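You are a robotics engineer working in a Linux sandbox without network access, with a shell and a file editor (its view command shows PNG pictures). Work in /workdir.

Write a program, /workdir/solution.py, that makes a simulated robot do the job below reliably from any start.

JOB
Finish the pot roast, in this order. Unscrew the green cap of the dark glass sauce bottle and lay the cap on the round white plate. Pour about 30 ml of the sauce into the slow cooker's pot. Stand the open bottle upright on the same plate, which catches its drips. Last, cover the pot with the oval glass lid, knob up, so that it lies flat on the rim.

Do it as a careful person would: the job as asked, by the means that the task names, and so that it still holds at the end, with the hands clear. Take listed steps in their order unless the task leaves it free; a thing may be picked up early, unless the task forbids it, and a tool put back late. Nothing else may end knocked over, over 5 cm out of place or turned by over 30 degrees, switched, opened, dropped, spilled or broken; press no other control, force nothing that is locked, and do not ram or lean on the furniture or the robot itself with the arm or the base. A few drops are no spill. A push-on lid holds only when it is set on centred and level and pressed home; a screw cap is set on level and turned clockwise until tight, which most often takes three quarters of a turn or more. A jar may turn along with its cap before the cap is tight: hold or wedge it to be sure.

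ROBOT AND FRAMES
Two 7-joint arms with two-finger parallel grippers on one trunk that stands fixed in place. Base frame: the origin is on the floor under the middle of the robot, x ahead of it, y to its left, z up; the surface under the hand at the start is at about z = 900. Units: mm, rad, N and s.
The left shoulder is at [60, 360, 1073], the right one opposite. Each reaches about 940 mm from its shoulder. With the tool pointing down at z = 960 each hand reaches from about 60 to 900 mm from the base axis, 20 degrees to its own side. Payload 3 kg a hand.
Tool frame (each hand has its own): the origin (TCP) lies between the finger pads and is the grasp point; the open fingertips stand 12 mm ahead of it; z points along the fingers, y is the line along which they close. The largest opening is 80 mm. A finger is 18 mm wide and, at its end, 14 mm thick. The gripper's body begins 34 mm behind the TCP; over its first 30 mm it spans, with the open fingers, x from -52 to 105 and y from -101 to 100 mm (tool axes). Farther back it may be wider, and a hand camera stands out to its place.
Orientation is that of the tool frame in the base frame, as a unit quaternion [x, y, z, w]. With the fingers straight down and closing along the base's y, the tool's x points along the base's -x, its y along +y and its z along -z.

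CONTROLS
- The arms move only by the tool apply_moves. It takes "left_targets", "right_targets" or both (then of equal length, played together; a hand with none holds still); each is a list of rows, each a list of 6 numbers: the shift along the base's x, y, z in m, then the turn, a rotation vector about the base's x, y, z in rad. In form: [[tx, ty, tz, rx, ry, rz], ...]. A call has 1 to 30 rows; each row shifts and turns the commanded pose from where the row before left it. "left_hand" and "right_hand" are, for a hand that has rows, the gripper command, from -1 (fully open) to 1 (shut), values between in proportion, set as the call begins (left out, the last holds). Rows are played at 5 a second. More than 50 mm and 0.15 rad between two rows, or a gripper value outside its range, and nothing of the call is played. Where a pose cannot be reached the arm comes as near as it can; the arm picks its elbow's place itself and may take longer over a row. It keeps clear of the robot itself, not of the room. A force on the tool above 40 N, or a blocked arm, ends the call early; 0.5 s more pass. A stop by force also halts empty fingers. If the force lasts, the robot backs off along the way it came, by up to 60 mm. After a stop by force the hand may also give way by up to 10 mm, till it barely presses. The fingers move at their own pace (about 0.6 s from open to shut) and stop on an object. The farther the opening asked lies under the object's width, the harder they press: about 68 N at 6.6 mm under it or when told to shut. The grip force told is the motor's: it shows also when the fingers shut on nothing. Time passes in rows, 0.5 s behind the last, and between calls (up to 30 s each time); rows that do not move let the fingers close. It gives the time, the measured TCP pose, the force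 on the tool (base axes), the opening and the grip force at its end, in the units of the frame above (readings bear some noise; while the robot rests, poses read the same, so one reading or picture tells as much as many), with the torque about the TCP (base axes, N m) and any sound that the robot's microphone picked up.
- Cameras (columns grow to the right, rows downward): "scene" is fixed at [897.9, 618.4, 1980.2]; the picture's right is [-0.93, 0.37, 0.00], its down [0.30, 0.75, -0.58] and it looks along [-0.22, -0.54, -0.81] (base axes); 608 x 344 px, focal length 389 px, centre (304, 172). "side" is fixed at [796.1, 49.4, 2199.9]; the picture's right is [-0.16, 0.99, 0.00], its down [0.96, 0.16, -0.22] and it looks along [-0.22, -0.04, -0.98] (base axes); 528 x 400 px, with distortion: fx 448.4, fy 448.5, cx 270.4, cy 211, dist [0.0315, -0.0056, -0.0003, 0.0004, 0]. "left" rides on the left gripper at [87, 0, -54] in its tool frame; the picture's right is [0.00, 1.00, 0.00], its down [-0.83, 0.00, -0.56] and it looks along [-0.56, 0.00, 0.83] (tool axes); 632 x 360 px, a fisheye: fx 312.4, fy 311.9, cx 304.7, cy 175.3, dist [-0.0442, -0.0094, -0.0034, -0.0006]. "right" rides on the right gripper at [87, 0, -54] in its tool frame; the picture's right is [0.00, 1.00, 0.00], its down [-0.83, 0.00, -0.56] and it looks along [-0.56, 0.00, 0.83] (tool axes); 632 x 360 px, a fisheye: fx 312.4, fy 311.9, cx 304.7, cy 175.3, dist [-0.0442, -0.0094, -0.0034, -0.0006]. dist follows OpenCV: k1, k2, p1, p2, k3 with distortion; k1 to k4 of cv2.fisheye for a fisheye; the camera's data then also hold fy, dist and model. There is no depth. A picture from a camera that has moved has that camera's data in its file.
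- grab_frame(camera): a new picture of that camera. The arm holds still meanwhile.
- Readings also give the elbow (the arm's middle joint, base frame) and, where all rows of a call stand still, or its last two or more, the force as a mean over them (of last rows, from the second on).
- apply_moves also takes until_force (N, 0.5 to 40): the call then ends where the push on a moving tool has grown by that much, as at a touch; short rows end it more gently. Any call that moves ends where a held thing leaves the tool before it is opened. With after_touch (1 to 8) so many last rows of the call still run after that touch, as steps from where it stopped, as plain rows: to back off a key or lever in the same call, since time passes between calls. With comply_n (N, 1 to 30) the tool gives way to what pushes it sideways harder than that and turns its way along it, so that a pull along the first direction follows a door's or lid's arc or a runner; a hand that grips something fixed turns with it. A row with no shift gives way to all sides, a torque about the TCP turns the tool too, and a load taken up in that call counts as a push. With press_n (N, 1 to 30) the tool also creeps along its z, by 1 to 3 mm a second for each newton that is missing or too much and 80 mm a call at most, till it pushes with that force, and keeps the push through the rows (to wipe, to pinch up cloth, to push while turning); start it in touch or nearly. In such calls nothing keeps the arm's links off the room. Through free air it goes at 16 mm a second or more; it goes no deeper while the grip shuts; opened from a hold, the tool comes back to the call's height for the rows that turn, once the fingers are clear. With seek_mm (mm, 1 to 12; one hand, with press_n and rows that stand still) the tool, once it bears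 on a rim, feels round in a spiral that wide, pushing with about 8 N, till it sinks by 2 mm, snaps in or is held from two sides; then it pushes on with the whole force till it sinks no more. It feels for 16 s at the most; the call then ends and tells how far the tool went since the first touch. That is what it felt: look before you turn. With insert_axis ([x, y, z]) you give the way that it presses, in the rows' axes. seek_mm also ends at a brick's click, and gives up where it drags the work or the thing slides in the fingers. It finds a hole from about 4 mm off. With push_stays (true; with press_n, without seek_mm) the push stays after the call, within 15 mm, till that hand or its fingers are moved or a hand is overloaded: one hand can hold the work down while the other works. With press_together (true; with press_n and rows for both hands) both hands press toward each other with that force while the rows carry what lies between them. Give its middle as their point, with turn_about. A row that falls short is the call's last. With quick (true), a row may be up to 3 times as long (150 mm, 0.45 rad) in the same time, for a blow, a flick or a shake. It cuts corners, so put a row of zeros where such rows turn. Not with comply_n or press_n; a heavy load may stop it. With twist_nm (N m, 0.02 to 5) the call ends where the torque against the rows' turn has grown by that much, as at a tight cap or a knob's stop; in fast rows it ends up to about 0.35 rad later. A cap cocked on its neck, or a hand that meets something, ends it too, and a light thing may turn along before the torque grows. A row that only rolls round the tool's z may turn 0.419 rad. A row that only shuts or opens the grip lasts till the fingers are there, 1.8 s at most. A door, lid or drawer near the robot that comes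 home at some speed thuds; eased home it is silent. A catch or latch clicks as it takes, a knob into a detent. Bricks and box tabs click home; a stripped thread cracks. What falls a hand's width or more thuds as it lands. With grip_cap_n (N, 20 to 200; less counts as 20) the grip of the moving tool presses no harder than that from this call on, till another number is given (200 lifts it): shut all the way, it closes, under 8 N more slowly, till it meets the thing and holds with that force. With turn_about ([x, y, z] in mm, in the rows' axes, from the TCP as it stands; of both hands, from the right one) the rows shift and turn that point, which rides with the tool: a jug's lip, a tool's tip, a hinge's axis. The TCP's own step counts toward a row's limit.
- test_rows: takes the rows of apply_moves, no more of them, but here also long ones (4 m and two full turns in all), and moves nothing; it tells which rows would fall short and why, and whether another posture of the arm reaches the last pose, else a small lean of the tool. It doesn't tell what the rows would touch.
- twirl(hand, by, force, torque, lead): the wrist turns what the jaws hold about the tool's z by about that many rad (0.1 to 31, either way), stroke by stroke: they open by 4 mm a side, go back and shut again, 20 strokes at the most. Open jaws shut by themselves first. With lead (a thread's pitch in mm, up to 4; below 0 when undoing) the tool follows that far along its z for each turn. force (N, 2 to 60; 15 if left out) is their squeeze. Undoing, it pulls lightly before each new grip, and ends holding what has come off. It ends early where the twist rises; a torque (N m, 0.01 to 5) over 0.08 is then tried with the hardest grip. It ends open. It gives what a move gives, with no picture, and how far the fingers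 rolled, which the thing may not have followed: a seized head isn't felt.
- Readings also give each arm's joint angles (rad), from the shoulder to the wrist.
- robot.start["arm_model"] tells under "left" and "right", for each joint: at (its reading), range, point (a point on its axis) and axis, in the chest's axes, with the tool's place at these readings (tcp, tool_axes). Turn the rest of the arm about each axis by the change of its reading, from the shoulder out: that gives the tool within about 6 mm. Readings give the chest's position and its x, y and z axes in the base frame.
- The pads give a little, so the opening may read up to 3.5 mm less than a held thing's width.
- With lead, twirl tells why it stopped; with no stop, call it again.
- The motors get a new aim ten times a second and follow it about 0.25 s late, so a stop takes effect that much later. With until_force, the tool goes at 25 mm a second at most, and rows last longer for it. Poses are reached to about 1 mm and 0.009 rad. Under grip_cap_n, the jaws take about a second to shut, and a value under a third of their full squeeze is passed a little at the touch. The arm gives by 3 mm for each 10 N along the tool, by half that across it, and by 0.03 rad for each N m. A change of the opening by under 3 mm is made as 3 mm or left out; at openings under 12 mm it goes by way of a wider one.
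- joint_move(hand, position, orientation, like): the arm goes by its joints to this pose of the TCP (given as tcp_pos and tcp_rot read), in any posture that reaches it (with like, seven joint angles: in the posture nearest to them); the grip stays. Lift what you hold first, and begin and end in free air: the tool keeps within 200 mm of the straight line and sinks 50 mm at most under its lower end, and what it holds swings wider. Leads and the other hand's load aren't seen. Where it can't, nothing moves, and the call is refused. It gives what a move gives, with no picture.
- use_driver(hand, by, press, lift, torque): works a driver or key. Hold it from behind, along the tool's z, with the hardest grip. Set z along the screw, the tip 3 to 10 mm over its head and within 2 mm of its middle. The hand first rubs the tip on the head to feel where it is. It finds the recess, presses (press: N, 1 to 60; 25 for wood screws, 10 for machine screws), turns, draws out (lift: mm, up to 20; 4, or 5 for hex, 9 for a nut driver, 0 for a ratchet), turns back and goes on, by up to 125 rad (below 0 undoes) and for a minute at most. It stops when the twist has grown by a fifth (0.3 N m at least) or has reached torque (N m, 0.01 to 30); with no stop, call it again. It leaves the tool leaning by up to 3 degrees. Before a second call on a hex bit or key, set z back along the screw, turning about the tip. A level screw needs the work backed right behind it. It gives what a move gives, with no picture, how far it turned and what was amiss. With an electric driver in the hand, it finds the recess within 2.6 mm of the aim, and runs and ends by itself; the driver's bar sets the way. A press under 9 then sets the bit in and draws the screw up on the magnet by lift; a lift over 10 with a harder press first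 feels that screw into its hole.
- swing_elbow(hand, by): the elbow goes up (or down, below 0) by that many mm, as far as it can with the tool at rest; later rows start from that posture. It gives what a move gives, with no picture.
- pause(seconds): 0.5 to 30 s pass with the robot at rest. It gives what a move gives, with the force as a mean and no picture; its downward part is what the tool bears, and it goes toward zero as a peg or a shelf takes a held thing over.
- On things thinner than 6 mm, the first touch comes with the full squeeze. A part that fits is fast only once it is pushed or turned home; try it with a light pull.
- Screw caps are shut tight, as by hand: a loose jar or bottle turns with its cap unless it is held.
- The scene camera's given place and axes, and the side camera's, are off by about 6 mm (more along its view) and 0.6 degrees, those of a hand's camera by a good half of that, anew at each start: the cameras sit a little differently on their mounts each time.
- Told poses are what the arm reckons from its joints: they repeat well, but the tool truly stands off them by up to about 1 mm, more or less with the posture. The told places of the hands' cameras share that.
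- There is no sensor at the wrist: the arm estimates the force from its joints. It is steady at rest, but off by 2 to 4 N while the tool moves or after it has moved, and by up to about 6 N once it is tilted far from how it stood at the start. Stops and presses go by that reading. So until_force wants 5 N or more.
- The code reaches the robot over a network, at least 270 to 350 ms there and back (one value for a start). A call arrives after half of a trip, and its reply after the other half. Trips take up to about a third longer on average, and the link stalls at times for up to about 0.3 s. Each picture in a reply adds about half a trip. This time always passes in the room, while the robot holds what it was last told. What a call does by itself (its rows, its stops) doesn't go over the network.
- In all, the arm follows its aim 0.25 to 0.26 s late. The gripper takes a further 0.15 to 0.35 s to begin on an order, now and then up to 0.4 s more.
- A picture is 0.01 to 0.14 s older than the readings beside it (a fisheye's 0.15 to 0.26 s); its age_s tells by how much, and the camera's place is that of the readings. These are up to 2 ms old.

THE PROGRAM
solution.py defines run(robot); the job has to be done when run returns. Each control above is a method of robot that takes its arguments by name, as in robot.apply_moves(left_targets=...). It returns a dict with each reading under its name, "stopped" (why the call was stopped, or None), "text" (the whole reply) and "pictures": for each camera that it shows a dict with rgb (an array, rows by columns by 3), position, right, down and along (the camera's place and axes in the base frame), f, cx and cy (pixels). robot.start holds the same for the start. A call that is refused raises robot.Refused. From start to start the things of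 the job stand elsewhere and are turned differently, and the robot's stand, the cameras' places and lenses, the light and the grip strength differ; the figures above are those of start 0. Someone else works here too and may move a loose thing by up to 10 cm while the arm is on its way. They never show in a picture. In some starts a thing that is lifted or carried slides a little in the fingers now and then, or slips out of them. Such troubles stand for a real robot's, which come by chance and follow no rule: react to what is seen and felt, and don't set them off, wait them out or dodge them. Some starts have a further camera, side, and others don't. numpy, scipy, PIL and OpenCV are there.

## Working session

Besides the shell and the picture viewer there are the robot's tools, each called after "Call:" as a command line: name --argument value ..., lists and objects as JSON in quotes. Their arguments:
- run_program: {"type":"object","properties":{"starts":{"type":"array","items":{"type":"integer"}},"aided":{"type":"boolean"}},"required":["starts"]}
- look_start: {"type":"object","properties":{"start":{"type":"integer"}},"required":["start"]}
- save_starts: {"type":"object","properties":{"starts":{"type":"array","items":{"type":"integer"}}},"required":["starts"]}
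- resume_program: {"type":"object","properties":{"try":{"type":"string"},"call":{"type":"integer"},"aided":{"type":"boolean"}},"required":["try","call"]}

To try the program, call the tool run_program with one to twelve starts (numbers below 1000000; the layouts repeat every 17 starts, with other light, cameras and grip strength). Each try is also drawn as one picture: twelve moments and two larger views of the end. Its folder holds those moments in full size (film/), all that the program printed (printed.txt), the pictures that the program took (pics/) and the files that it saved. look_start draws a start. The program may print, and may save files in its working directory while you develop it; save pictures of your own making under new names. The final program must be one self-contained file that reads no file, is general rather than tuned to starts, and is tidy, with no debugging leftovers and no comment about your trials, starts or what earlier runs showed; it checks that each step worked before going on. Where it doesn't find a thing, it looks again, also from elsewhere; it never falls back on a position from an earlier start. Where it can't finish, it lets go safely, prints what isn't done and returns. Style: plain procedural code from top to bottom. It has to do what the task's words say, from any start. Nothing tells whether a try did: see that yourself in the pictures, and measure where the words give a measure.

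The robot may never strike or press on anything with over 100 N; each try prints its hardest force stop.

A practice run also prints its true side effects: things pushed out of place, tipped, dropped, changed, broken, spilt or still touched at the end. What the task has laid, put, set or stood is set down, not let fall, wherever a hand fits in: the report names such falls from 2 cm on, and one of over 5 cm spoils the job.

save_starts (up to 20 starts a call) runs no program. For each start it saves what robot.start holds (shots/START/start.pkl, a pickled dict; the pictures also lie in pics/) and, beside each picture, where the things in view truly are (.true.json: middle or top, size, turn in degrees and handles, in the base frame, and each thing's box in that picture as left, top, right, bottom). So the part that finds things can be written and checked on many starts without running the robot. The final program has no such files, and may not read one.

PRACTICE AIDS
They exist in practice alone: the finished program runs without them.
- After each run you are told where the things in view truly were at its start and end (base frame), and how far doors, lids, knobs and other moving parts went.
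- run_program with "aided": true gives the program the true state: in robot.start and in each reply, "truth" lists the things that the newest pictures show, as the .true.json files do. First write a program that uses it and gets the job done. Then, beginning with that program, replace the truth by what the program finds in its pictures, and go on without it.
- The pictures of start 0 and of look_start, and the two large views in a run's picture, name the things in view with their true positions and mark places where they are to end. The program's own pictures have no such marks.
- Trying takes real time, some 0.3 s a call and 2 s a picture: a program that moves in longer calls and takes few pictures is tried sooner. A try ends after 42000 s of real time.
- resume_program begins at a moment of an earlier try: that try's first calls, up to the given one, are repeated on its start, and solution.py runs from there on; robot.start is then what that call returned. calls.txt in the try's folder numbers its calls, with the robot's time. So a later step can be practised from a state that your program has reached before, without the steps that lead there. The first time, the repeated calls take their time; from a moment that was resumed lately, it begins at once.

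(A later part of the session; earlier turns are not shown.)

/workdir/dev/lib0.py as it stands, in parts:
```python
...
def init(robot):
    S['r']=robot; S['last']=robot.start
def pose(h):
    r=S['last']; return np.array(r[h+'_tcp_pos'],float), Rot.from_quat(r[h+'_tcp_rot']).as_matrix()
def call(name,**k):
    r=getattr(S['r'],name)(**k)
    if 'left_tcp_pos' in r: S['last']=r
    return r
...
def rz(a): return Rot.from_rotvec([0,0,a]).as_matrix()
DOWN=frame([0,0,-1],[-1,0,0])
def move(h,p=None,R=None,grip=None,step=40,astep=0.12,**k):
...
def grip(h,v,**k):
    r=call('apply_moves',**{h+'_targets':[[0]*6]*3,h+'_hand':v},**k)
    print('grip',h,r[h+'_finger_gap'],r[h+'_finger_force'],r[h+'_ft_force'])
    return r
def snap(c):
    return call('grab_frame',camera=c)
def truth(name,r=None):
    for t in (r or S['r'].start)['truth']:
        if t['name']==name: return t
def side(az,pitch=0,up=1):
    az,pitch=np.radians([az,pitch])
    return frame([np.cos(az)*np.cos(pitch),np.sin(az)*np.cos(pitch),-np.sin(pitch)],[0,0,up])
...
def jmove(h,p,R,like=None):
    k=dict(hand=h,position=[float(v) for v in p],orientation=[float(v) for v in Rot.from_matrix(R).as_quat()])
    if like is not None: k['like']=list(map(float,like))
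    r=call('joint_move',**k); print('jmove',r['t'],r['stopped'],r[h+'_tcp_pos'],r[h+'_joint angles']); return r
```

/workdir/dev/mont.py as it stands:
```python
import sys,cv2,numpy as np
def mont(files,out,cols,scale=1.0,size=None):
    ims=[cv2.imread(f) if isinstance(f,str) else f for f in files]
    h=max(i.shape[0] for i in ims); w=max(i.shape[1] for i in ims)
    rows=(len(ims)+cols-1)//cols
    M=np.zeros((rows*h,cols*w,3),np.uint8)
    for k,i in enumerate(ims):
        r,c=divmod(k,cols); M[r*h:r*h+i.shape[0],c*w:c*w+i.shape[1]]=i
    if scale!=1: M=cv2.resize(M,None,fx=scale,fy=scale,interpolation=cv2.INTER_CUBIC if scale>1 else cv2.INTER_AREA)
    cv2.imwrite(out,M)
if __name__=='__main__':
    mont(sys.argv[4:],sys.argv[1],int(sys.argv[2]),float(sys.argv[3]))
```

Call:
run_program --starts '[0]' --aided true

```text
start 0: the program ran to its end; ended at 26 s after 18 calls; force stops 0; side effects: none; picture: runs/003_start0/film.png
truly, at the start (base frame, mm): browning sauce bottle middle [507.0, 220.0, 963.0], turned -44.0 degrees; side plate middle [450.0, -194.0, 910.0], turned 1.0 degrees; slow cooker pot middle [800.0, 200.0, 1036.0], turned -90.0 degrees; glass lid middle [792.0, -246.0, 938.0], turned -2.0 degrees; pot rim top [800.0, 200.0, 1092.0], turned -90.0 degrees; bottle cap middle [507.0, 220.0, 1021.0], turned -44.0 degrees; onion piece middle [719.0, 204.0, 1066.0], turned -6.0 degrees; onion piece middle [724.0, 277.0, 1065.0], turned -162.0 degrees; onion piece middle [744.0, 182.0, 1066.0], turned -128.0 degrees; onion piece middle [758.0, 140.0, 1065.0], turned -114.0 degrees; heat dial middle [636.0, 245.0, 972.0], turned to -60.0 degrees (shut -60.0, open 60.0)
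truly, at the end (base frame, mm): browning sauce bottle middle [507.0, 220.0, 963.0], turned -44.0 degrees; side plate middle [450.0, -194.0, 910.0], turned 1.0 degrees; slow cooker pot middle [800.0, 200.0, 1036.0], turned -90.0 degrees; glass lid middle [792.0, -246.0, 938.0], turned -2.0 degrees; pot rim top [800.0, 200.0, 1092.0], turned -90.0 degrees; bottle cap middle [507.0, 220.0, 1021.0], turned -44.0 degrees; heat dial middle [636.0, 245.0, 972.0], turned to -60.0 degrees (shut -60.0, open 60.0); timer key middle [645.0, 181.0, 963.0], slid to -0.0 (shut 0.0, open 2.0); clear key middle [645.0, 142.0, 963.0], slid to -0.0 (shut 0.0, open 2.0); onion piece middle [724.0, 277.0, 1065.0], turned -162.0 degrees; onion piece middle [719.0, 204.0, 1066.0], turned -6.0 degrees; onion piece middle [744.0, 182.0, 1066.0], turned -128.0 degrees; slow cooker middle [794.0, 200.0, 991.0], turned -90.0 degrees; onion piece middle [758.0, 140.0, 1065.0], turned -114.0 degrees; onion piece middle [778.0, 329.0, 1066.0], turned -82.0 degrees; beef roast middle [799.0, 225.0, 1026.0], turned -91.0 degrees
truly, parts that move: heat dial turns from -60 (shut) to 60 (open) degrees: -60 at the start, -60 to -60 on the way, -60 at the end; timer key slides from 0 (shut) to 2 (open) mm: -0 at the start, -0 to -0 on the way, -0 at the end; clear key slides from 0 (shut) to 2 (open) mm: -0 at the start, -0 to -0 on the way, -0 at the end
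t=1.9 left at [ 419.2  330.6 1199.7] err [-0.8  0.6 -0.3] rot 0.003 F [-1.0, -0.1, 1.8] T [-0.03, -0.02, 0.22] gap 80.0 q [0.086, -0.628, -0.003, 2.335, 0.0, 1.435, 0.086]
jmove 4.8 None [420.4, 250.4, 1149.5] [-0.552, -0.363, 0.215, 2.637, 1.391, 1.887, 0.819]
[ 420.          140.66589897 1166.92851085] [[ 0.00000000e+00  1.00000000e+00 -5.53918080e-17]
 [-3.44499075e-01  0.00000000e+00  9.38786657e-01]
 [ 9.38786657e-01  0.00000000e+00  3.44499075e-01]]
jmove 8.8 None [419.9, 140.3, 1166.6] [-0.539, 0.147, 1.293, 2.323, 2.286, 1.288, 0.48]
t=12.8 right at [4.5010e+02 5.0000e-01 1.4004e+03] err [0.1 0.5 0.4] rot 0.002 F [0.7, 3.3, -4.7] T [0.72, -0.05, 0.12] gap 80.0 q [-0.464, -0.578, 0.716, 2.297, 2.304, 1.593, 1.312]
t=16.6 right at [ 473.4   49.1 1399.9] err [-26.6 -50.9  -0.1] rot 1.622 F [-0.2, 1.5, -2.8] T [0.15, -0.33, -0.1] gap 80.0 q [-0.005, -0.113, 0.935, 1.522, 2.471, -0.572, 1.829]
t=18.6 right at [ 472.    37.9 1395. ] err [ 22.  237.9  95. ] rot 2.626 F [-0.1, 2.9, -0.7] T [-0.05, -0.15, -0.14] gap 80.0 q [-0.494, -0.267, 1.222, 1.484, 2.861, -0.574, 1.663]
t=20.8 left at [ 439.7  310.2 1050.2] err [-0.3  0.2  0.2] rot 0.008 F [-2.8, 2.1, 1.0] T [-0.27, 0.26, 0.09] gap 80.0 q [-0.606, -0.332, 0.182, 2.885, 1.676, 1.573, 0.586]
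t=22.7 left at [440.  336.3 965.3] err [0.  0.3 0.3] rot 0.005 F [-4.1, 1.4, 2.8] T [0.1, 0.35, 0.29] gap 80.0 q [-0.648, 0.024, 0.136, 2.798, 1.585, 1.564, 0.319]
t=25.2 left at [482.1 261.8 964.8] err [ 0.1 -1.2 -0.2] rot 0.002 F [-3.0, 2.3, 1.5] T [-0.18, 0.48, 0.12] gap 80.0 q [-0.496, 0.052, 0.272, 2.758, 1.852, 1.459, 0.316]
```

```bash
cd /workdir; P=runs/003_start0/pics; ls $P | grep png | tr '\n' ' '; python3 dev/mont.py /tmp/v/a.png 2 1.25 $P/00[4-9]_right.png $P/00[1-9]_scene.png $P/01?_left.png $P/01[7-9]_scene.png
```

```text
000_left.png 000_right.png 000_scene.png 000_side.png 005_right.png 006_scene.png 007_side.png 011_right.png 014_left.png 017_left.png 018_scene.png 020_left.png 021_scene.png 
```

View /tmp/v/a.png

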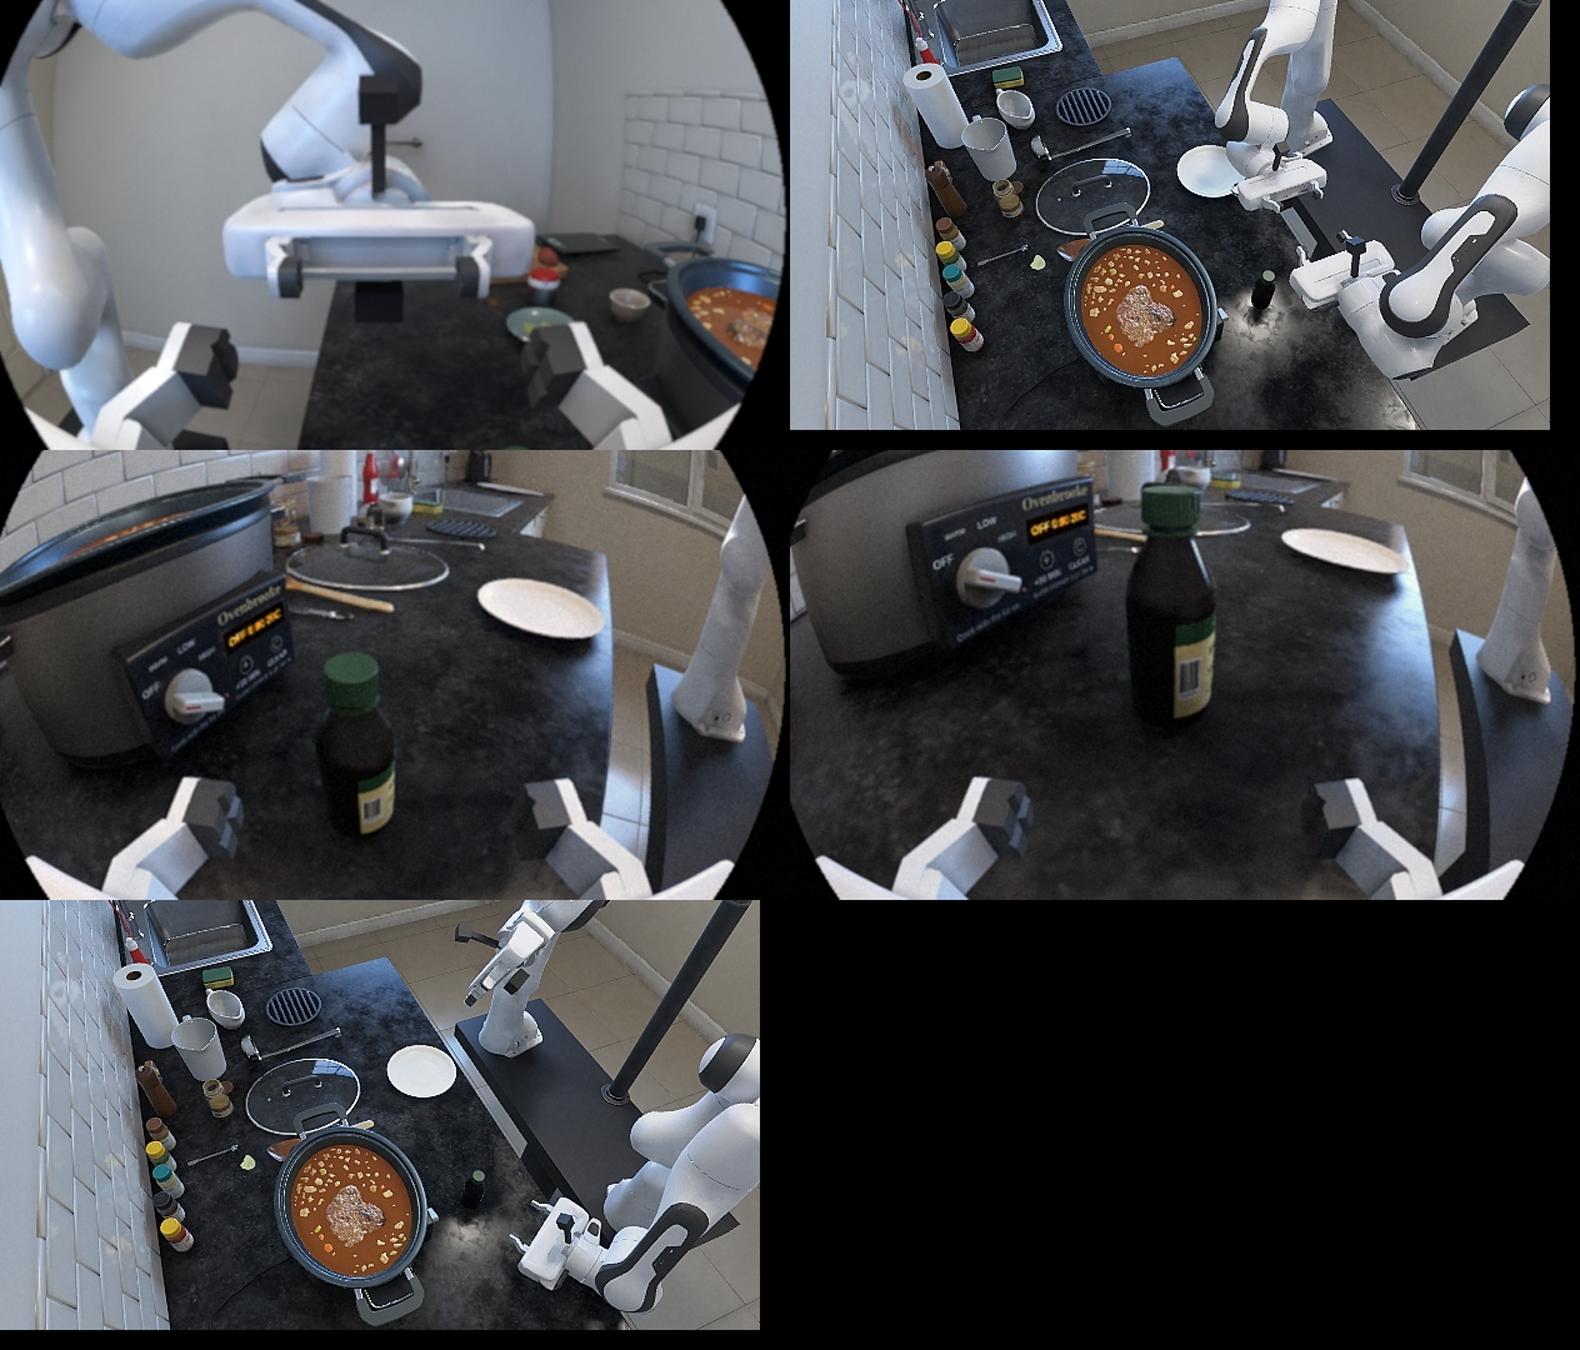

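```bash
cd /workdir; cat > solution.py <<'E'
import sys; sys.path.insert(0,'/workdir/dev')
from lib0 import *
def tr(r):
    for t in r['truth']:
        if 'bottle' in t['name']: print('   ',t)
def run(robot):
    init(robot)
    b=np.array(truth('bottle cap')['centre'])
    move('left',[420,330,1200],DOWN)
    jmove('left',[440,336,1100],side(-60),like=[-0.6,-0.33,0.18,2.8,1.67,1.57,0.58])
    move('left',[b[0]-40,b[1]+69,960],side(-60)); 
    move('left',[b[0]-2,b[1]+3,960],side(-60),step=20); 
    grip('left',1,grip_cap_n=50); r=snap('left'); tr(r)
    R=rz(np.radians(120))@DOWN
    move('right',[b[0],b[1]-100,1200],R)
    move('right',[b[0],b[1],1120],R); snap('right')
    move('right',[b[0],b[1],1025],R,step=15,grip=0); snap('right'); snap('left'); snap('scene')
    r=call('twirl',hand='right',by=-12,force=40,torque=2.0,lead=-3); print(r['text'])
    r=snap('left'); tr(r); snap('scene')
E
```

```text
(no output)
```

Call:
run_program --starts '[0]' --aided true

```text
start 0: the program ran to its end; ended at 47 s after 16 calls; force stops 0; side effects: browning is still touched; picture: runs/004_start0/film.png
truly, at the start (base frame, mm): browning sauce bottle middle [507.0, 220.0, 963.0], turned -44.0 degrees; side plate middle [450.0, -194.0, 910.0], turned 1.0 degrees; slow cooker pot middle [800.0, 200.0, 1036.0], turned -90.0 degrees; glass lid middle [792.0, -246.0, 938.0], turned -2.0 degrees; pot rim top [800.0, 200.0, 1092.0], turned -90.0 degrees; bottle cap middle [507.0, 220.0, 1021.0], turned -44.0 degrees; onion piece middle [719.0, 204.0, 1066.0], turned -6.0 degrees; onion piece middle [724.0, 277.0, 1065.0], turned -162.0 degrees; onion piece middle [744.0, 182.0, 1066.0], turned -128.0 degrees; onion piece middle [758.0, 140.0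, 1065.0], turned -114.0 degrees; heat dial middle [636.0, 245.0, 972.0], turned to -60.0 degrees (shut -60.0, open 60.0)
truly, at the end (base frame, mm): browning sauce bottle middle [507.0, 220.0, 963.0], turned -45.0 degrees; side plate middle [450.0, -194.0, 910.0], turned 1.0 degrees; slow cooker pot middle [800.0, 200.0, 1036.0], turned -90.0 degrees; glass lid middle [792.0, -246.0, 938.0], turned -2.0 degrees; pot rim top [800.0, 200.0, 1092.0], turned -90.0 degrees; bottle cap middle [507.0, 219.0, 1023.0], turned 27.0 degrees; heat dial middle [636.0, 245.0, 972.0], turned to -60.0 degrees (shut -60.0, open 60.0); timer key middle [645.0, 181.0, 963.0], slid to -0.0 (shut 0.0, open 2.0); clear key middle [645.0, 142.0, 963.0], slid to -0.0 (shut 0.0, open 2.0); onion piece middle [719.0, 204.0, 1066.0], turned -6.0 degrees; onion piece middle [724.0, 277.0, 1065.0], turned -162.0 degrees; onion piece middle [744.0, 182.0, 1066.0], turned -128.0 degrees; onion piece middle [758.0, 140.0, 1065.0], turned -114.0 degrees; slow cooker middle [794.0, 200.0, 991.0], turned -90.0 degrees; onion piece middle [778.0, 329.0, 1066.0], turned -82.0 degrees; beef roast middle [799.0, 225.0, 1026.0], turned -91.0 degrees
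truly, parts that move: heat dial turns from -60 (shut) to 60 (open) degrees: -60 at the start, -60 to -60 on the way, -60 at the end; timer key slides from 0 (shut) to 2 (open) mm: -0 at the start, -0 to -0 on the way, -0 at the end; clear key slides from 0 (shut) to 2 (open) mm: -0 at the start, -0 to -0 on the way, -0 at the end
, -0.01, 0.25] gap 80.0 q [0.086, -0.627, -0.002, 2.335, 0.0, 1.433, 0.086]
jmove 5.1 None [440.1, 336.7, 1099.8] [-0.606, -0.445, 0.089, 2.848, 1.599, 1.6, 0.74]
t=6.8 left at [466.7 288.3 960.5] err [-0.3 -0.7  0.5] rot 0.007 F [-2.1, 2.3, -0.1] T [-0.21, 0.39, 0.09] gap 80.0 q [-0.504, 0.056, 0.176, 2.772, 1.751, 1.503, 0.3]
t=8.5 left at [504.9 222.7 959.9] err [-0.1 -0.3 -0.1] rot 0.004 F [-2.0, 4.5, 1.6] T [-0.06, 0.45, -0.18] gap 80.0 q [-0.379, 0.106, 0.29, 2.7, 1.976, 1.401, 0.295]
grip left 45.1 40.2 [-0.6, 3.0, 1.2]
    {'name': 'browning sauce bottle', 'centre': [507.0, 220.0, 963.0], 'size': [47.0, 47.0, 126.0], 'yaw': -44.0, 'tilt': 0, 'foot_top_z': [900.0, 1026.0]}
    {'name': 'bottle cap', 'centre': [507.0, 220.0, 1022.0], 'size': [28.0, 28.0, 16.0], 'yaw': -44.0, 'tilt': 0, 'foot_top_z': [1013.0, 1030.0]}
t=16.7 right at [ 507.4  119.7 1199.9] err [ 0.4 -0.3 -0.1] rot 0.004 F [-0.6, -0.2, 0.4] T [-0.01, -0.11, -0.02] gap 80.0 q [0.522, 0.353, 0.386, 1.288, -0.131, 1.529, -1.204]
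t=18.4 right at [ 507.2  220.2 1120. ] err [0.2 0.2 0. ] rot 0.004 F [0.4, -0.3, 1.0] T [-0.01, -0.06, 0.03] gap 80.0 q [0.689, 0.667, 0.38, 1.012, -0.23, 1.497, -1.082]
t=21.3 right at [ 507.7  220.5 1025. ] err [0.7 0.5 0. ] rot 0.005 F [0.4, 0.2, 1.2] T [-0.1, 0.06, 0.04] gap 40.0 q [0.656, 0.668, 0.375, 1.258, -0.244, 1.257, -1.063]
t: 46.2
left_tcp_pos: [505.1, 223.2, 959.6]
left_tcp_rot: [0.614, -0.352, 0.613, 0.351]
left_ft_force: [-0.9, 3.3, 2.4]
left_mean force: [-1.27, 3.28, 2.41]
left_torque: [-0.06, 0.32, -0.2]
left_finger_gap: 45.1
left_finger_force: 39.7
left_joint angles: [-0.379, 0.106, 0.288, 2.7, 1.976, 1.4, 0.297]
left_elbow: [173.0, 380.1, 1379.1]
right_tcp_pos: [528.5, 229.9, 1025.6]
right_tcp_rot: [0.969, 0.243, -0.043, 0.013]
right_ft_force: [-0.1, -0.9, -0.2]
right_mean force: [-0.14, -0.78, -0.25]
right_torque: [0.04, -0.07, 0.01]
right_finger_gap: 0.0
right_finger_force: 4.1
right_joint angles: [0.604, 0.911, 0.583, 0.885, -0.41, 1.525, -2.59]
right_elbow: [273.9, -157.1, 1211.9]
chest position: [0.0, -0.2, 1073.1]
chest axes: [[1.0, 0.0, 0.0], [0.0, 1.0, 0.0], [0.0, 0.0, 1.0]]
fingers rolled: -1.1
strokes: 2
stopped: the grip shut on nothing
    {'name': 'browning sauce bottle', 'centre': [507.0, 220.0, 963.0], 'size': [47.0, 47.0, 126.0], 'yaw': -45.0, 'tilt': 1, 'foot_top_z': [900.0, 1027.0]}
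    {'name': 'bottle cap', 'centre': [507.0, 219.0, 1023.0], 'size': [28.0, 28.0, 16.0], 'yaw': 27.0, 'tilt': 1, 'foot_top_z': [1014.0, 1031.0]}
```

```bash
cd /workdir; P=runs/004_start0/pics; ls $P | grep png | tr '\n' ' '; cat runs/004_start0/calls.txt | tr '\n' ';'; python3 - <<'E'
import sys,glob,cv2; sys.path.insert(0,'dev')
from mont import mont
fs=sorted(glob.glob('runs/004_start0/pics/0*.png'))[4:]
ims=[]
for f in fs:
    i=cv2.imread(f)
    if 'scene' in f: i=cv2.resize(i[100:280,230:546],None,fx=2,fy=2,interpolation=cv2.INTER_CUBIC)
    ims.append(i)
mont(ims[:6] if 0 else [ims[k] for k in (0,2,3,4,5,6)],'/tmp/v/a.png',2)
E
```

```text
000_left.png 000_right.png 000_scene.png 000_side.png 008_left.png 012_right.png 014_right.png 016_left.png 017_scene.png 020_left.png 021_scene.png 1 1.9 s apply_moves;2 5.1 s joint_move;3 6.8 s apply_moves;4 8.5 s apply_moves;5 11.7 s apply_moves;6 12.1 s grab_frame;7 16.7 s apply_moves;8 18.4 s apply_moves;9 18.7 s grab_frame;10 21.3 s apply_moves;11 21.7 s grab_frame;12 22.2 s grab_frame;13 22.7 s grab_frame;14 46.2 s twirl;15 46.6 s grab_frame;16 47.2 s grab_frame;
```

View /tmp/v/a.png

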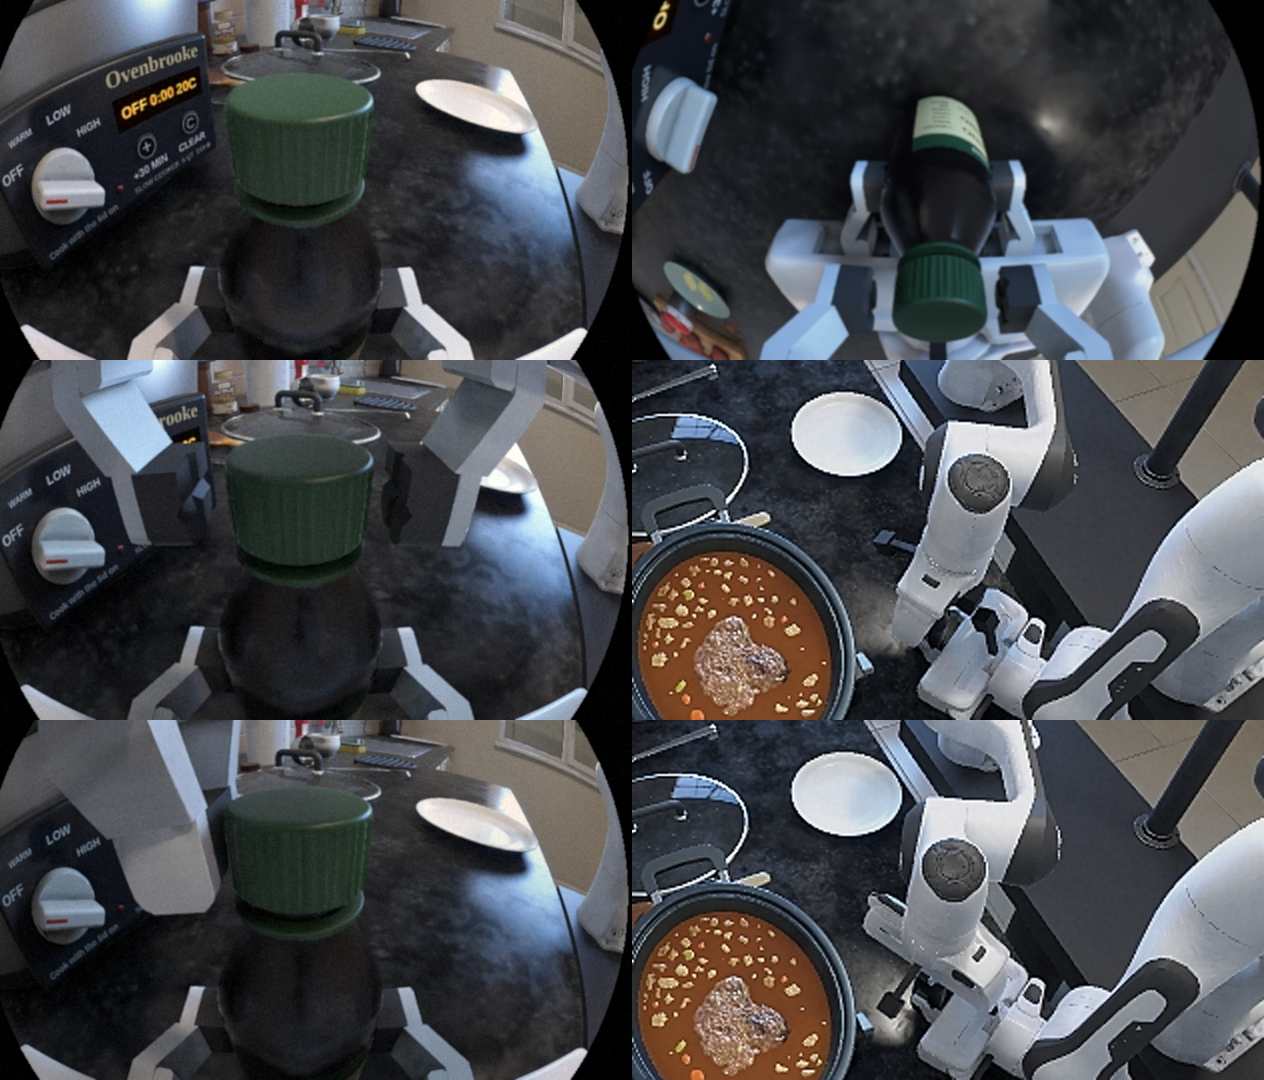

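```bash
cd /workdir; cat > solution.py <<'E'
import sys; sys.path.insert(0,'/workdir/dev')
from lib0 import *
def run(robot):
    init(robot)
    b=np.array(truth('bottle cap')['centre'])
    move('left',[420,330,1200],DOWN)
    jmove('left',[440,336,1100],side(-60),like=[-0.6,-0.33,0.18,2.8,1.67,1.57,0.58])
    move('left',[b[0]-40,b[1]+69,968],side(-60)); 
    move('left',[b[0],b[1],968],side(-60),step=20); 
    grip('left',1,grip_cap_n=60)
    move('left',[430,50,1000],side(-90))
    b=np.array([430,50,1000-68+121.])
    R0=rz(np.radians(90))@DOWN
    move('right',[b[0],b[1]-100,1200],R0)
    for tilt in (0,15,30,45):
        R=Rot.from_rotvec([np.radians(tilt),0,0]).as_matrix()@R0
        move('right',b-R[:,2]*70,R)
        move('right',b+[0,0,3],R,step=15,grip=0.1)
        for sg in (1,-1):
            r=robot.test_rows(right_targets=[[0,0,0,0,0,sg*0.06]]*30); print(tilt,sg,r['text'])
        if tilt==30: snap('left'); snap('right'); snap('scene')
        move('right',b-R[:,2]*70,R)
E
```

```text
(no output)
```

Call:
run_program --starts '[0]' --aided true

```text
start 0: the program ran to its end; ended at 40 s after 30 calls; force stops 0; side effects: browning is still touched; picture: runs/005_start0/film.png
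truly, at the start (base frame, mm): browning sauce bottle middle [507.0, 220.0, 963.0], turned -44.0 degrees; side plate middle [450.0, -194.0, 910.0], turned 1.0 degrees; slow cooker pot middle [800.0, 200.0, 1036.0], turned -90.0 degrees; glass lid middle [792.0, -246.0, 938.0], turned -2.0 degrees; pot rim top [800.0, 200.0, 1092.0], turned -90.0 degrees; bottle cap middle [507.0, 220.0, 1021.0], turned -44.0 degrees; onion piece middle [719.0, 204.0, 1066.0], turned -6.0 degrees; onion piece middle [724.0, 277.0, 1065.0], turned -162.0 degrees; onion piece middle [744.0, 182.0, 1066.0], turned -128.0 degrees; onion piece middle [758.0, 140.0, 1065.0], turned -114.0 degrees; heat dial middle [636.0, 245.0, 972.0], turned to -60.0 degrees (shut -60.0, open 60.0)
truly, at the end (base frame, mm): browning sauce bottle middle [430.0, 50.0, 994.0], turned -74.0 degrees; side plate middle [450.0, -194.0, 910.0], turned 1.0 degrees; slow cooker pot middle [800.0, 200.0, 1036.0], turned -90.0 degrees; glass lid middle [792.0, -246.0, 938.0], turned -2.0 degrees; pot rim top [800.0, 200.0, 1092.0], turned -90.0 degrees; bottle cap middle [430.0, 50.0, 1053.0], turned -74.0 degrees; clear key middle [645.0, 142.0, 963.0], slid to -0.0 (shut 0.0, open 2.0); timer key middle [645.0, 181.0, 963.0], slid to -0.0 (shut 0.0, open 2.0); heat dial middle [636.0, 245.0, 972.0], turned to -60.0 degrees (shut -60.0, open 60.0); onion piece middle [719.0, 204.0, 1066.0], turned -6.0 degrees; onion piece middle [758.0, 140.0, 1065.0], turned -114.0 degrees; onion piece middle [744.0, 182.0, 1066.0], turned -128.0 degrees; oval measuring spoon middle [756.0, -16.0, 904.0], turned -168.0 degrees; onion piece middle [724.0, 277.0, 1065.0], turned -162.0 degrees; onion piece middle [808.0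, 68.0, 1065.0], turned -150.0 degrees; slow cooker middle [794.0, 200.0, 991.0], turned -90.0 degrees
truly, parts that move: heat dial turns from -60 (shut) to 60 (open) degrees: -60 at the start, -60 to -60 on the way, -60 at the end; clear key slides from 0 (shut) to 2 (open) mm: -0 at the start, -0 to -0 on the way, -0 at the end; timer key slides from 0 (shut) to 2 (open) mm: -0 at the start, -0 to -0 on the way, -0 at the end
 1.829, 1.408, 0.45]
t=16.8 right at [ 430.1  -49.9 1200.4] err [0.1 0.1 0.4] rot 0.005 F [-0.3, 0.9, 0.2] T [-0.15, -0.07, 0.11] gap 80.0 q [0.513, -0.25, 0.162, 2.007, 0.04, 1.384, -0.909]
t=18.5 right at [ 430.5   50.3 1123.3] err [0.5 0.3 0.3] rot 0.004 F [-0.5, 0.8, 1.0] T [-0.15, -0.18, 0.07] gap 80.0 q [0.569, -0.019, 0.264, 1.955, 0.007, 1.204, -0.738]
t=20.6 right at [ 430.    49.8 1055.5] err [ 0.  -0.2 -0.5] rot 0.006 F [0.7, 0.5, 1.1] T [-0.03, 0.03, -0.01] gap 35.7 q [0.569, 0.028, 0.269, 2.077, -0.005, 1.033, -0.73]
0 1 every row is in reach
0 -1 every row is in reach
t=22.5 right at [ 429.7   49.4 1123.9] err [-0.3 -0.6  0.9] rot 0.009 F [0.8, -0.3, -0.3] T [-0.01, 0.07, 0.01] gap 35.7 q [0.564, -0.023, 0.272, 1.957, -0.002, 1.21, -0.733]
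t=24.0 right at [ 430.7   31.6 1120.1] err [ 0.7 -0.3 -0.5] rot 0.007 F [0.1, 0.0, 0.4] T [-0.01, 0.15, -0.04] gap 35.7 q [0.545, -0.157, 0.209, 2.171, 0.272, 0.958, -0.963]
t=25.8 right at [ 430.1   50.7 1055.8] err [ 0.1  0.7 -0.2] rot 0.007 F [0.0, -0.7, -0.8] T [0.03, 0.0, -0.04] gap 35.7 q [0.56, -0.052, 0.236, 2.227, 0.279, 0.799, -0.951]
15 1 every row is in reach
15 -1 every row is in reach
t=27.9 right at [ 429.2   32.  1120.6] err [-0.8  0.1 -0. ] rot 0.007 F [0.1, 1.9, -2.3] T [-0.18, 0.15, 0.02] gap 35.7 q [0.541, -0.162, 0.215, 2.175, 0.272, 0.958, -0.96]
t=29.3 right at [ 430.3   14.5 1113.9] err [ 0.3 -0.5  0.3] rot 0.008 F [0.0, 1.2, -2.0] T [0.0, 0.11, 0.09] gap 35.7 q [0.576, -0.244, 0.126, 2.337, 0.611, 0.784, -1.244]
t=31.3 right at [ 429.8   50.1 1056. ] err [-0.2  0.1  0. ] rot 0.005 F [0.8, 0.6, -1.6] T [0.05, 0.17, 0.08] gap 35.7 q [0.614, -0.099, 0.166, 2.334, 0.672, 0.635, -1.286]
30 1 every row is in reach
30 -1 every row is in reach
t=34.8 right at [ 429.5   15.4 1113.2] err [-0.5  0.4 -0.4] rot 0.008 F [-0.2, 1.7, -2.8] T [0.08, 0.07, 0.05] gap 35.7 q [0.574, -0.243, 0.124, 2.334, 0.62, 0.796, -1.257]
t=36.4 right at [ 431.    -0.  1102.7] err [ 1.  -0.5  0.2] rot 0.006 F [-0.1, 0.7, -2.1] T [0.16, 0.11, 0.12] gap 35.7 q [0.642, -0.279, 0.014, 2.445, 1.028, 0.714, -1.634]
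t=38.3 right at [ 429.6   49.9 1056.2] err [-0.4 -0.1  0.2] rot 0.004 F [-0.4, 1.2, -1.4] T [0.07, 0.03, 0.0] gap 35.7 q [0.702, -0.113, 0.065, 2.384, 1.164, 0.595, -1.726]
45 1 every row is in reach
45 -1 every row is in reach
t=40.2 right at [4.2950e+02 6.0000e-01 1.1019e+03] err [-0.5  0.1 -0.6] rot 0.007 F [-0.1, 0.4, -1.9] T [0.09, 0.18, 0.01] gap 35.7 q [0.637, -0.281, 0.019, 2.447, 1.023, 0.719, -1.623]
```

```bash
cd /workdir; cut -c1-330 $(ls -d runs/* | tail -1)/printed.txt | tail -24
```

```text
t=8.7 left at [507.  220.1 968.6] err [0.  0.1 0.6] rot 0.004 F [-1.5, 2.2, 2.2] T [-0.12, 0.47, -0.09] gap 80.0 q [-0.374, 0.08, 0.295, 2.702, 1.984, 1.395, 0.319]
grip left 45.3 60.9 [-1.6, 2.4, 2.1]
t=13.2 left at [429.5  49.7 999.8] err [-0.5 -0.3 -0.2] rot 0.003 F [-1.9, 2.5, -0.9] T [-0.02, 0.11, 0.05] gap 45.3 q [-0.168, 0.058, 0.471, 2.616, 1.829, 1.408, 0.45]
t=16.8 right at [ 430.1  -49.9 1200.4] err [0.1 0.1 0.4] rot 0.005 F [-0.3, 0.9, 0.2] T [-0.15, -0.07, 0.11] gap 80.0 q [0.513, -0.25, 0.162, 2.007, 0.04, 1.384, -0.909]
t=18.5 right at [ 430.5   50.3 1123.3] err [0.5 0.3 0.3] rot 0.004 F [-0.5, 0.8, 1.0] T [-0.15, -0.18, 0.07] gap 80.0 q [0.569, -0.019, 0.264, 1.955, 0.007, 1.204, -0.738]
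t=20.6 right at [ 430.    49.8 1055.5] err [ 0.  -0.2 -0.5] rot 0.006 F [0.7, 0.5, 1.1] T [-0.03, 0.03, -0.01] gap 35.7 q [0.569, 0.028, 0.269, 2.077, -0.005, 1.033, -0.73]
0 1 every row is in reach
0 -1 every row is in reach
t=22.5 right at [ 429.7   49.4 1123.9] err [-0.3 -0.6  0.9] rot 0.009 F [0.8, -0.3, -0.3] T [-0.01, 0.07, 0.01] gap 35.7 q [0.564, -0.023, 0.272, 1.957, -0.002, 1.21, -0.733]
t=24.0 right at [ 430.7   31.6 1120.1] err [ 0.7 -0.3 -0.5] rot 0.007 F [0.1, 0.0, 0.4] T [-0.01, 0.15, -0.04] gap 35.7 q [0.545, -0.157, 0.209, 2.171, 0.272, 0.958, -0.963]
t=25.8 right at [ 430.1   50.7 1055.8] err [ 0.1  0.7 -0.2] rot 0.007 F [0.0, -0.7, -0.8] T [0.03, 0.0, -0.04] gap 35.7 q [0.56, -0.052, 0.236, 2.227, 0.279, 0.799, -0.951]
15 1 every row is in reach
15 -1 every row is in reach
t=27.9 right at [ 429.2   32.  1120.6] err [-0.8  0.1 -0. ] rot 0.007 F [0.1, 1.9, -2.3] T [-0.18, 0.15, 0.02] gap 35.7 q [0.541, -0.162, 0.215, 2.175, 0.272, 0.958, -0.96]
t=29.3 right at [ 430.3   14.5 1113.9] err [ 0.3 -0.5  0.3] rot 0.008 F [0.0, 1.2, -2.0] T [0.0, 0.11, 0.09] gap 35.7 q [0.576, -0.244, 0.126, 2.337, 0.611, 0.784, -1.244]
t=31.3 right at [ 429.8   50.1 1056. ] err [-0.2  0.1  0. ] rot 0.005 F [0.8, 0.6, -1.6] T [0.05, 0.17, 0.08] gap 35.7 q [0.614, -0.099, 0.166, 2.334, 0.672, 0.635, -1.286]
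30 1 every row is in reach
30 -1 every row is in reach
t=34.8 right at [ 429.5   15.4 1113.2] err [-0.5  0.4 -0.4] rot 0.008 F [-0.2, 1.7, -2.8] T [0.08, 0.07, 0.05] gap 35.7 q [0.574, -0.243, 0.124, 2.334, 0.62, 0.796, -1.257]
t=36.4 right at [ 431.    -0.  1102.7] err [ 1.  -0.5  0.2] rot 0.006 F [-0.1, 0.7, -2.1] T [0.16, 0.11, 0.12] gap 35.7 q [0.642, -0.279, 0.014, 2.445, 1.028, 0.714, -1.634]
t=38.3 right at [ 429.6   49.9 1056.2] err [-0.4 -0.1  0.2] rot 0.004 F [-0.4, 1.2, -1.4] T [0.07, 0.03, 0.0] gap 35.7 q [0.702, -0.113, 0.065, 2.384, 1.164, 0.595, -1.726]
45 1 every row is in reach
45 -1 every row is in reach
t=40.2 right at [4.2950e+02 6.0000e-01 1.1019e+03] err [-0.5  0.1 -0.6] rot 0.007 F [-0.1, 0.4, -1.9] T [0.09, 0.18, 0.01] gap 35.7 q [0.637, -0.281, 0.019, 2.447, 1.023, 0.719, -1.623]
```

```bash
cd /workdir; cat runs/005_start0/calls.txt | tr '\n' ';' | cut -c1-400; cat > solution.py <<'E'
import sys; sys.path.insert(0,'/workdir/dev')
from lib0 import *
def run(robot):
    init(robot)
    b=np.array([430,50,1000-68+121.])
    R0=rz(np.radians(90))@DOWN
    for tilt in (0,30):
        R=Rot.from_rotvec([np.radians(tilt),0,0]).as_matrix()@R0
        move('right',b+[0,0,3],R,step=15,grip=0)
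        for sg in (1,):
            for k in range(1,9):
                r=call('apply_moves',right_targets=[[0,0,0,0,0,sg*0.075]]*2,until_force=8)
                p,Rr=pose('right')
                print(tilt,round(k*.15*sg,2),r['stopped'],(p-b).round(1),Rot.from_matrix(Rr@R.T).as_rotvec().round(3),r['right_ft_force'],r['right_torque'],r['left_tcp_pos'],r['left_ft_force'])
                if r['stopped'] or np.linalg.norm(p-b-[0,0,3])>3: break
            move('right',b+[0,0,3],R)
E
```

```text
1 1.9 s apply_moves;2 5.1 s joint_move;3 7.0 s apply_moves;4 8.7 s apply_moves;5 11.2 s apply_moves;6 13.2 s apply_moves;7 16.8 s apply_moves;8 18.5 s apply_moves;9 20.6 s apply_moves;10 20.9 s test_rows;11 21.3 s test_rows;12 22.5 s apply_moves;13 24.0 s apply_moves;14 25.8 s apply_moves;15 26.3 s test_rows;16 26.6 s test_rows;17 27.9 s apply_moves;18 29.3 s apply_moves;19 31.3 s apply_moves;20 3
```

Call:
resume_program --try "005_start0" --call 9 --aided true

```text
start 0: the program ran to its end; ended at 50 s after 20 calls; force stops 0; side effects: browning is still touched; picture: runs/006_start0/film.png
truly, at the start (base frame, mm): browning sauce bottle middle [507.0, 220.0, 963.0], turned -44.0 degrees; side plate middle [450.0, -194.0, 910.0], turned 1.0 degrees; slow cooker pot middle [800.0, 200.0, 1036.0], turned -90.0 degrees; glass lid middle [792.0, -246.0, 938.0], turned -2.0 degrees; pot rim top [800.0, 200.0, 1092.0], turned -90.0 degrees; bottle cap middle [507.0, 220.0, 1021.0], turned -44.0 degrees; onion piece middle [719.0, 204.0, 1066.0], turned -6.0 degrees; onion piece middle [724.0, 277.0, 1065.0], turned -162.0 degrees; onion piece middle [744.0, 182.0, 1066.0], turned -128.0 degrees; onion piece middle [758.0, 140.0, 1065.0],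 turned -114.0 degrees; heat dial middle [636.0, 245.0, 972.0], turned to -60.0 degrees (shut -60.0, open 60.0)
truly, at the end (base frame, mm): browning sauce bottle middle [430.0, 50.0, 994.0], turned -74.0 degrees; side plate middle [450.0, -194.0, 910.0], turned 1.0 degrees; slow cooker pot middle [800.0, 200.0, 1036.0], turned -90.0 degrees; glass lid middle [792.0, -246.0, 938.0], turned -2.0 degrees; pot rim top [800.0, 200.0, 1092.0], turned -90.0 degrees; bottle cap middle [430.0, 50.0, 1053.0], turned -74.0 degrees; clear key middle [645.0, 142.0, 963.0], slid to -0.0 (shut 0.0, open 2.0); timer key middle [645.0, 181.0, 963.0], slid to -0.0 (shut 0.0, open 2.0); heat dial middle [636.0, 245.0, 972.0], turned to -60.0 degrees (shut -60.0, open 60.0); onion piece middle [719.0, 204.0, 1066.0], turned -6.0 degrees; onion piece middle [758.0, 140.0, 1065.0], turned -114.0 degrees; onion piece middle [744.0, 182.0, 1066.0], turned -128.0 degrees; oval measuring spoon middle [756.0, -16.0, 904.0], turned -168.0 degrees; onion piece middle [724.0, 277.0, 1065.0], turned -162.0 degrees; onion piece middle [808.0, 68.0, 1065.0], turned -150.0 degrees; slow cooker middle [794.0, 200.0, 991.0], turned -90.0 degrees
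truly, parts that move: heat dial turns from -60 (shut) to 60 (open) degrees: -60 at the start, -60 to -60 on the way, -60 at the end; clear key slides from 0 (shut) to 2 (open) mm: -0 at the start, -0 to -0 on the way, -0 at the end; timer key slides from 0 (shut) to 2 (open) mm: -0 at the start, -0 to -0 on the way, -0 at the end
-0.16, -0.13, 0.18] [429.6, 50.5, 1000.0] [-0.5, 2.5, -1.3]
0 0.3 None [ 0.1 -0.3  3.1] [-0.007 -0.004  0.304] [0.5, 0.5, -0.5] [-0.09, -0.03, 0.07] [429.6, 50.5, 1000.0] [-0.5, 2.5, -1.3]
0 0.45 None [ 0.2 -0.3  3.1] [-0.006 -0.006  0.454] [0.0, -0.3, -0.8] [-0.09, -0.04, -0.04] [429.6, 50.5, 1000.0] [-0.5, 2.5, -1.3]
0 0.6 None [ 0.2 -0.2  3. ] [-0.006 -0.006  0.601] [-0.4, 1.4, 0.4] [-0.22, -0.07, 0.08] [429.6, 50.5, 1000.0] [-0.5, 2.5, -1.3]
0 0.75 None [ 0.3 -0.2  3. ] [-0.007 -0.004  0.75 ] [0.6, 1.1, 0.5] [-0.14, -0.03, 0.0] [429.6, 50.5, 1000.0] [-0.5, 2.5, -1.3]
0 0.9 None [ 0.3 -1.1  3. ] [-0.004 -0.007  0.898] [0.5, 0.6, 0.4] [-0.11, 0.01, -0.02] [429.6, 50.5, 1000.0] [-0.4, 2.5, -1.4]
0 1.05 None [ 1.9 -1.3  3. ] [-0.003 -0.003  1.049] [2.2, 0.2, 1.1] [-0.15, 0.04, -0.14] [429.1, 50.9, 999.9] [-4.2, 3.8, -0.9]
0 1.2 None [ 3.7 -2.5  3. ] [-0.002  0.005  1.184] [10.4, -0.8, 1.1] [-0.08, 0.46, -0.57] [427.1, 50.1, 999.0] [-12.2, 4.0, 0.1]
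t=35.1 right at [ 426.1   51.6 1056.1] err [-3.9  1.6  0.1] rot 0.021 F [0.1, 1.3, -0.3] T [-0.12, -0.04, 0.08] gap 39.7 q [0.555, 0.024, 0.291, 2.079, -0.016, 1.038, -0.735]
t=37.0 right at [ 429.7   49.2 1056.5] err [-0.3 -0.8  0.5] rot 0.007 F [-1.0, 1.2, -2.4] T [-0.04, -0.07, -0.05] gap 39.7 q [0.56, -0.105, 0.22, 2.34, 0.689, 0.627, -1.297]
30 0.15 None [0.5 0.  3.3] [-0.    -0.004  0.141] [-0.9, 1.1, -1.2] [0.0, -0.01, 0.01] [430.1, 50.1, 999.8] [-3.5, 2.7, -1.2]
30 0.3 None [0.1 0.1 3.3] [ 0.002 -0.005  0.299] [-0.4, 0.7, -1.8] [0.08, 0.13, 0.04] [430.1, 50.1, 999.8] [-3.4, 2.6, -1.2]
30 0.45 None [0.  0.3 3.2] [ 0.002 -0.004  0.445] [0.9, 1.3, -0.5] [-0.07, 0.22, 0.08] [430.2, 50.1, 999.8] [-3.5, 3.1, -1.1]
30 0.6 None [ 0.5 -0.3  3.6] [0.002 0.002 0.597] [0.6, 0.8, -1.2] [0.03, 0.2, 0.07] [430.1, 50.1, 999.8] [-3.6, 3.2, -1.1]
30 0.75 None [ 0.4 -0.4  3.6] [0.001 0.002 0.742] [0.3, 0.2, -1.5] [0.1, 0.07, 0.06] [430.1, 50.1, 999.8] [-3.5, 2.9, -1.6]
30 0.9 None [0.9 0.1 3.7] [-0.001  0.     0.898] [0.3, 1.2, -0.7] [-0.03, 0.14, 0.06] [430.2, 50.1, 999.8] [-3.9, 2.8, -1.6]
30 1.05 None [0.4 0.1 3.5] [ 0.    -0.003  1.047] [-0.3, 1.0, -0.2] [-0.05, -0.01, 0.1] [430.3, 50.1, 999.7] [-3.4, 2.3, -1.6]
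30 1.2 None [ 0.  -0.4  3.7] [ 1.000e-03 -4.000e-03  1.195e+00] [0.0, 0.5, -0.8] [0.03, 0.03, -0.06] [430.2, 50.1, 999.8] [-3.8, 2.3, -1.4]
t=50.3 right at [ 430.1   50.2 1056.1] err [0.1 0.2 0.1] rot 0.010 F [1.1, 1.3, -0.9] T [-0.04, 0.16, -0.03] gap 39.7 q [0.545, -0.101, 0.234, 2.335, 0.705, 0.634, -1.306]
```

```bash
cd /workdir
cat > solution.py <<'E'
import sys; sys.path.insert(0,'/workdir/dev')
from lib0 import *
def tr(r):
    return [(t['centre'],t['yaw'],t['tilt']) for t in r['truth'] if 'bottle' in t['name']]
def run(robot):
    init(robot)
    call('apply_moves',right_targets=[[0,0,0,0,0,-0.125]]*4)
    for k in range(14):
        r=call('apply_moves',right_targets=[[0]*6]*2,right_hand=1,grip_cap_n=40); g=(r['right_finger_gap'],r['right_finger_force'],r['t'])
        r=call('apply_moves',right_targets=[[0,0,0.0005/8,0,0,0.125]]*8)
        print(k,g,r['t'],r['stopped'],r['right_tcp_pos'],r['right_ft_force'],r['right_torque'],r['left_torque'],tr(r))
        if k>=2:
            f0=r['right_ft_force'][2]; z0=r['right_tcp_pos'][2]; l0=r['left_tcp_pos'][2]; lf=r['left_ft_force'][2]
            r=call('apply_moves',right_targets=[[0,0,0.001,0,0,0]]*4+[[0]*6]*2)
            print('   pull',r['right_ft_force'][2]-f0,r['left_ft_force'][2]-lf,r['right_tcp_pos'][2]-z0,r['left_tcp_pos'][2]-l0)
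            if k%2==0: print('   ',tr(snap('left')))
            if r['right_tcp_pos'][2]-z0-(r['left_tcp_pos'][2]-l0)>3.3 and abs(r['right_ft_force'][2]-f0)<3:
                snap('left'); break
            r=call('apply_moves',right_targets=[[0,0,-0.002,0,0,0]]*2)
        call('apply_moves',right_targets=[[0]*6]*2,right_hand=0.05)
        call('apply_moves',right_targets=[[0,0,0,0,0,-0.125]]*8)
    r=call('apply_moves',right_targets=[[0,0,0.004,0,0,0]]*8,until_force=12); print(r['stopped'],r['right_ft_force'],r['right_finger_gap'])
    print(tr(snap('left'))); snap('right')
E
```

```text
(no output)
```

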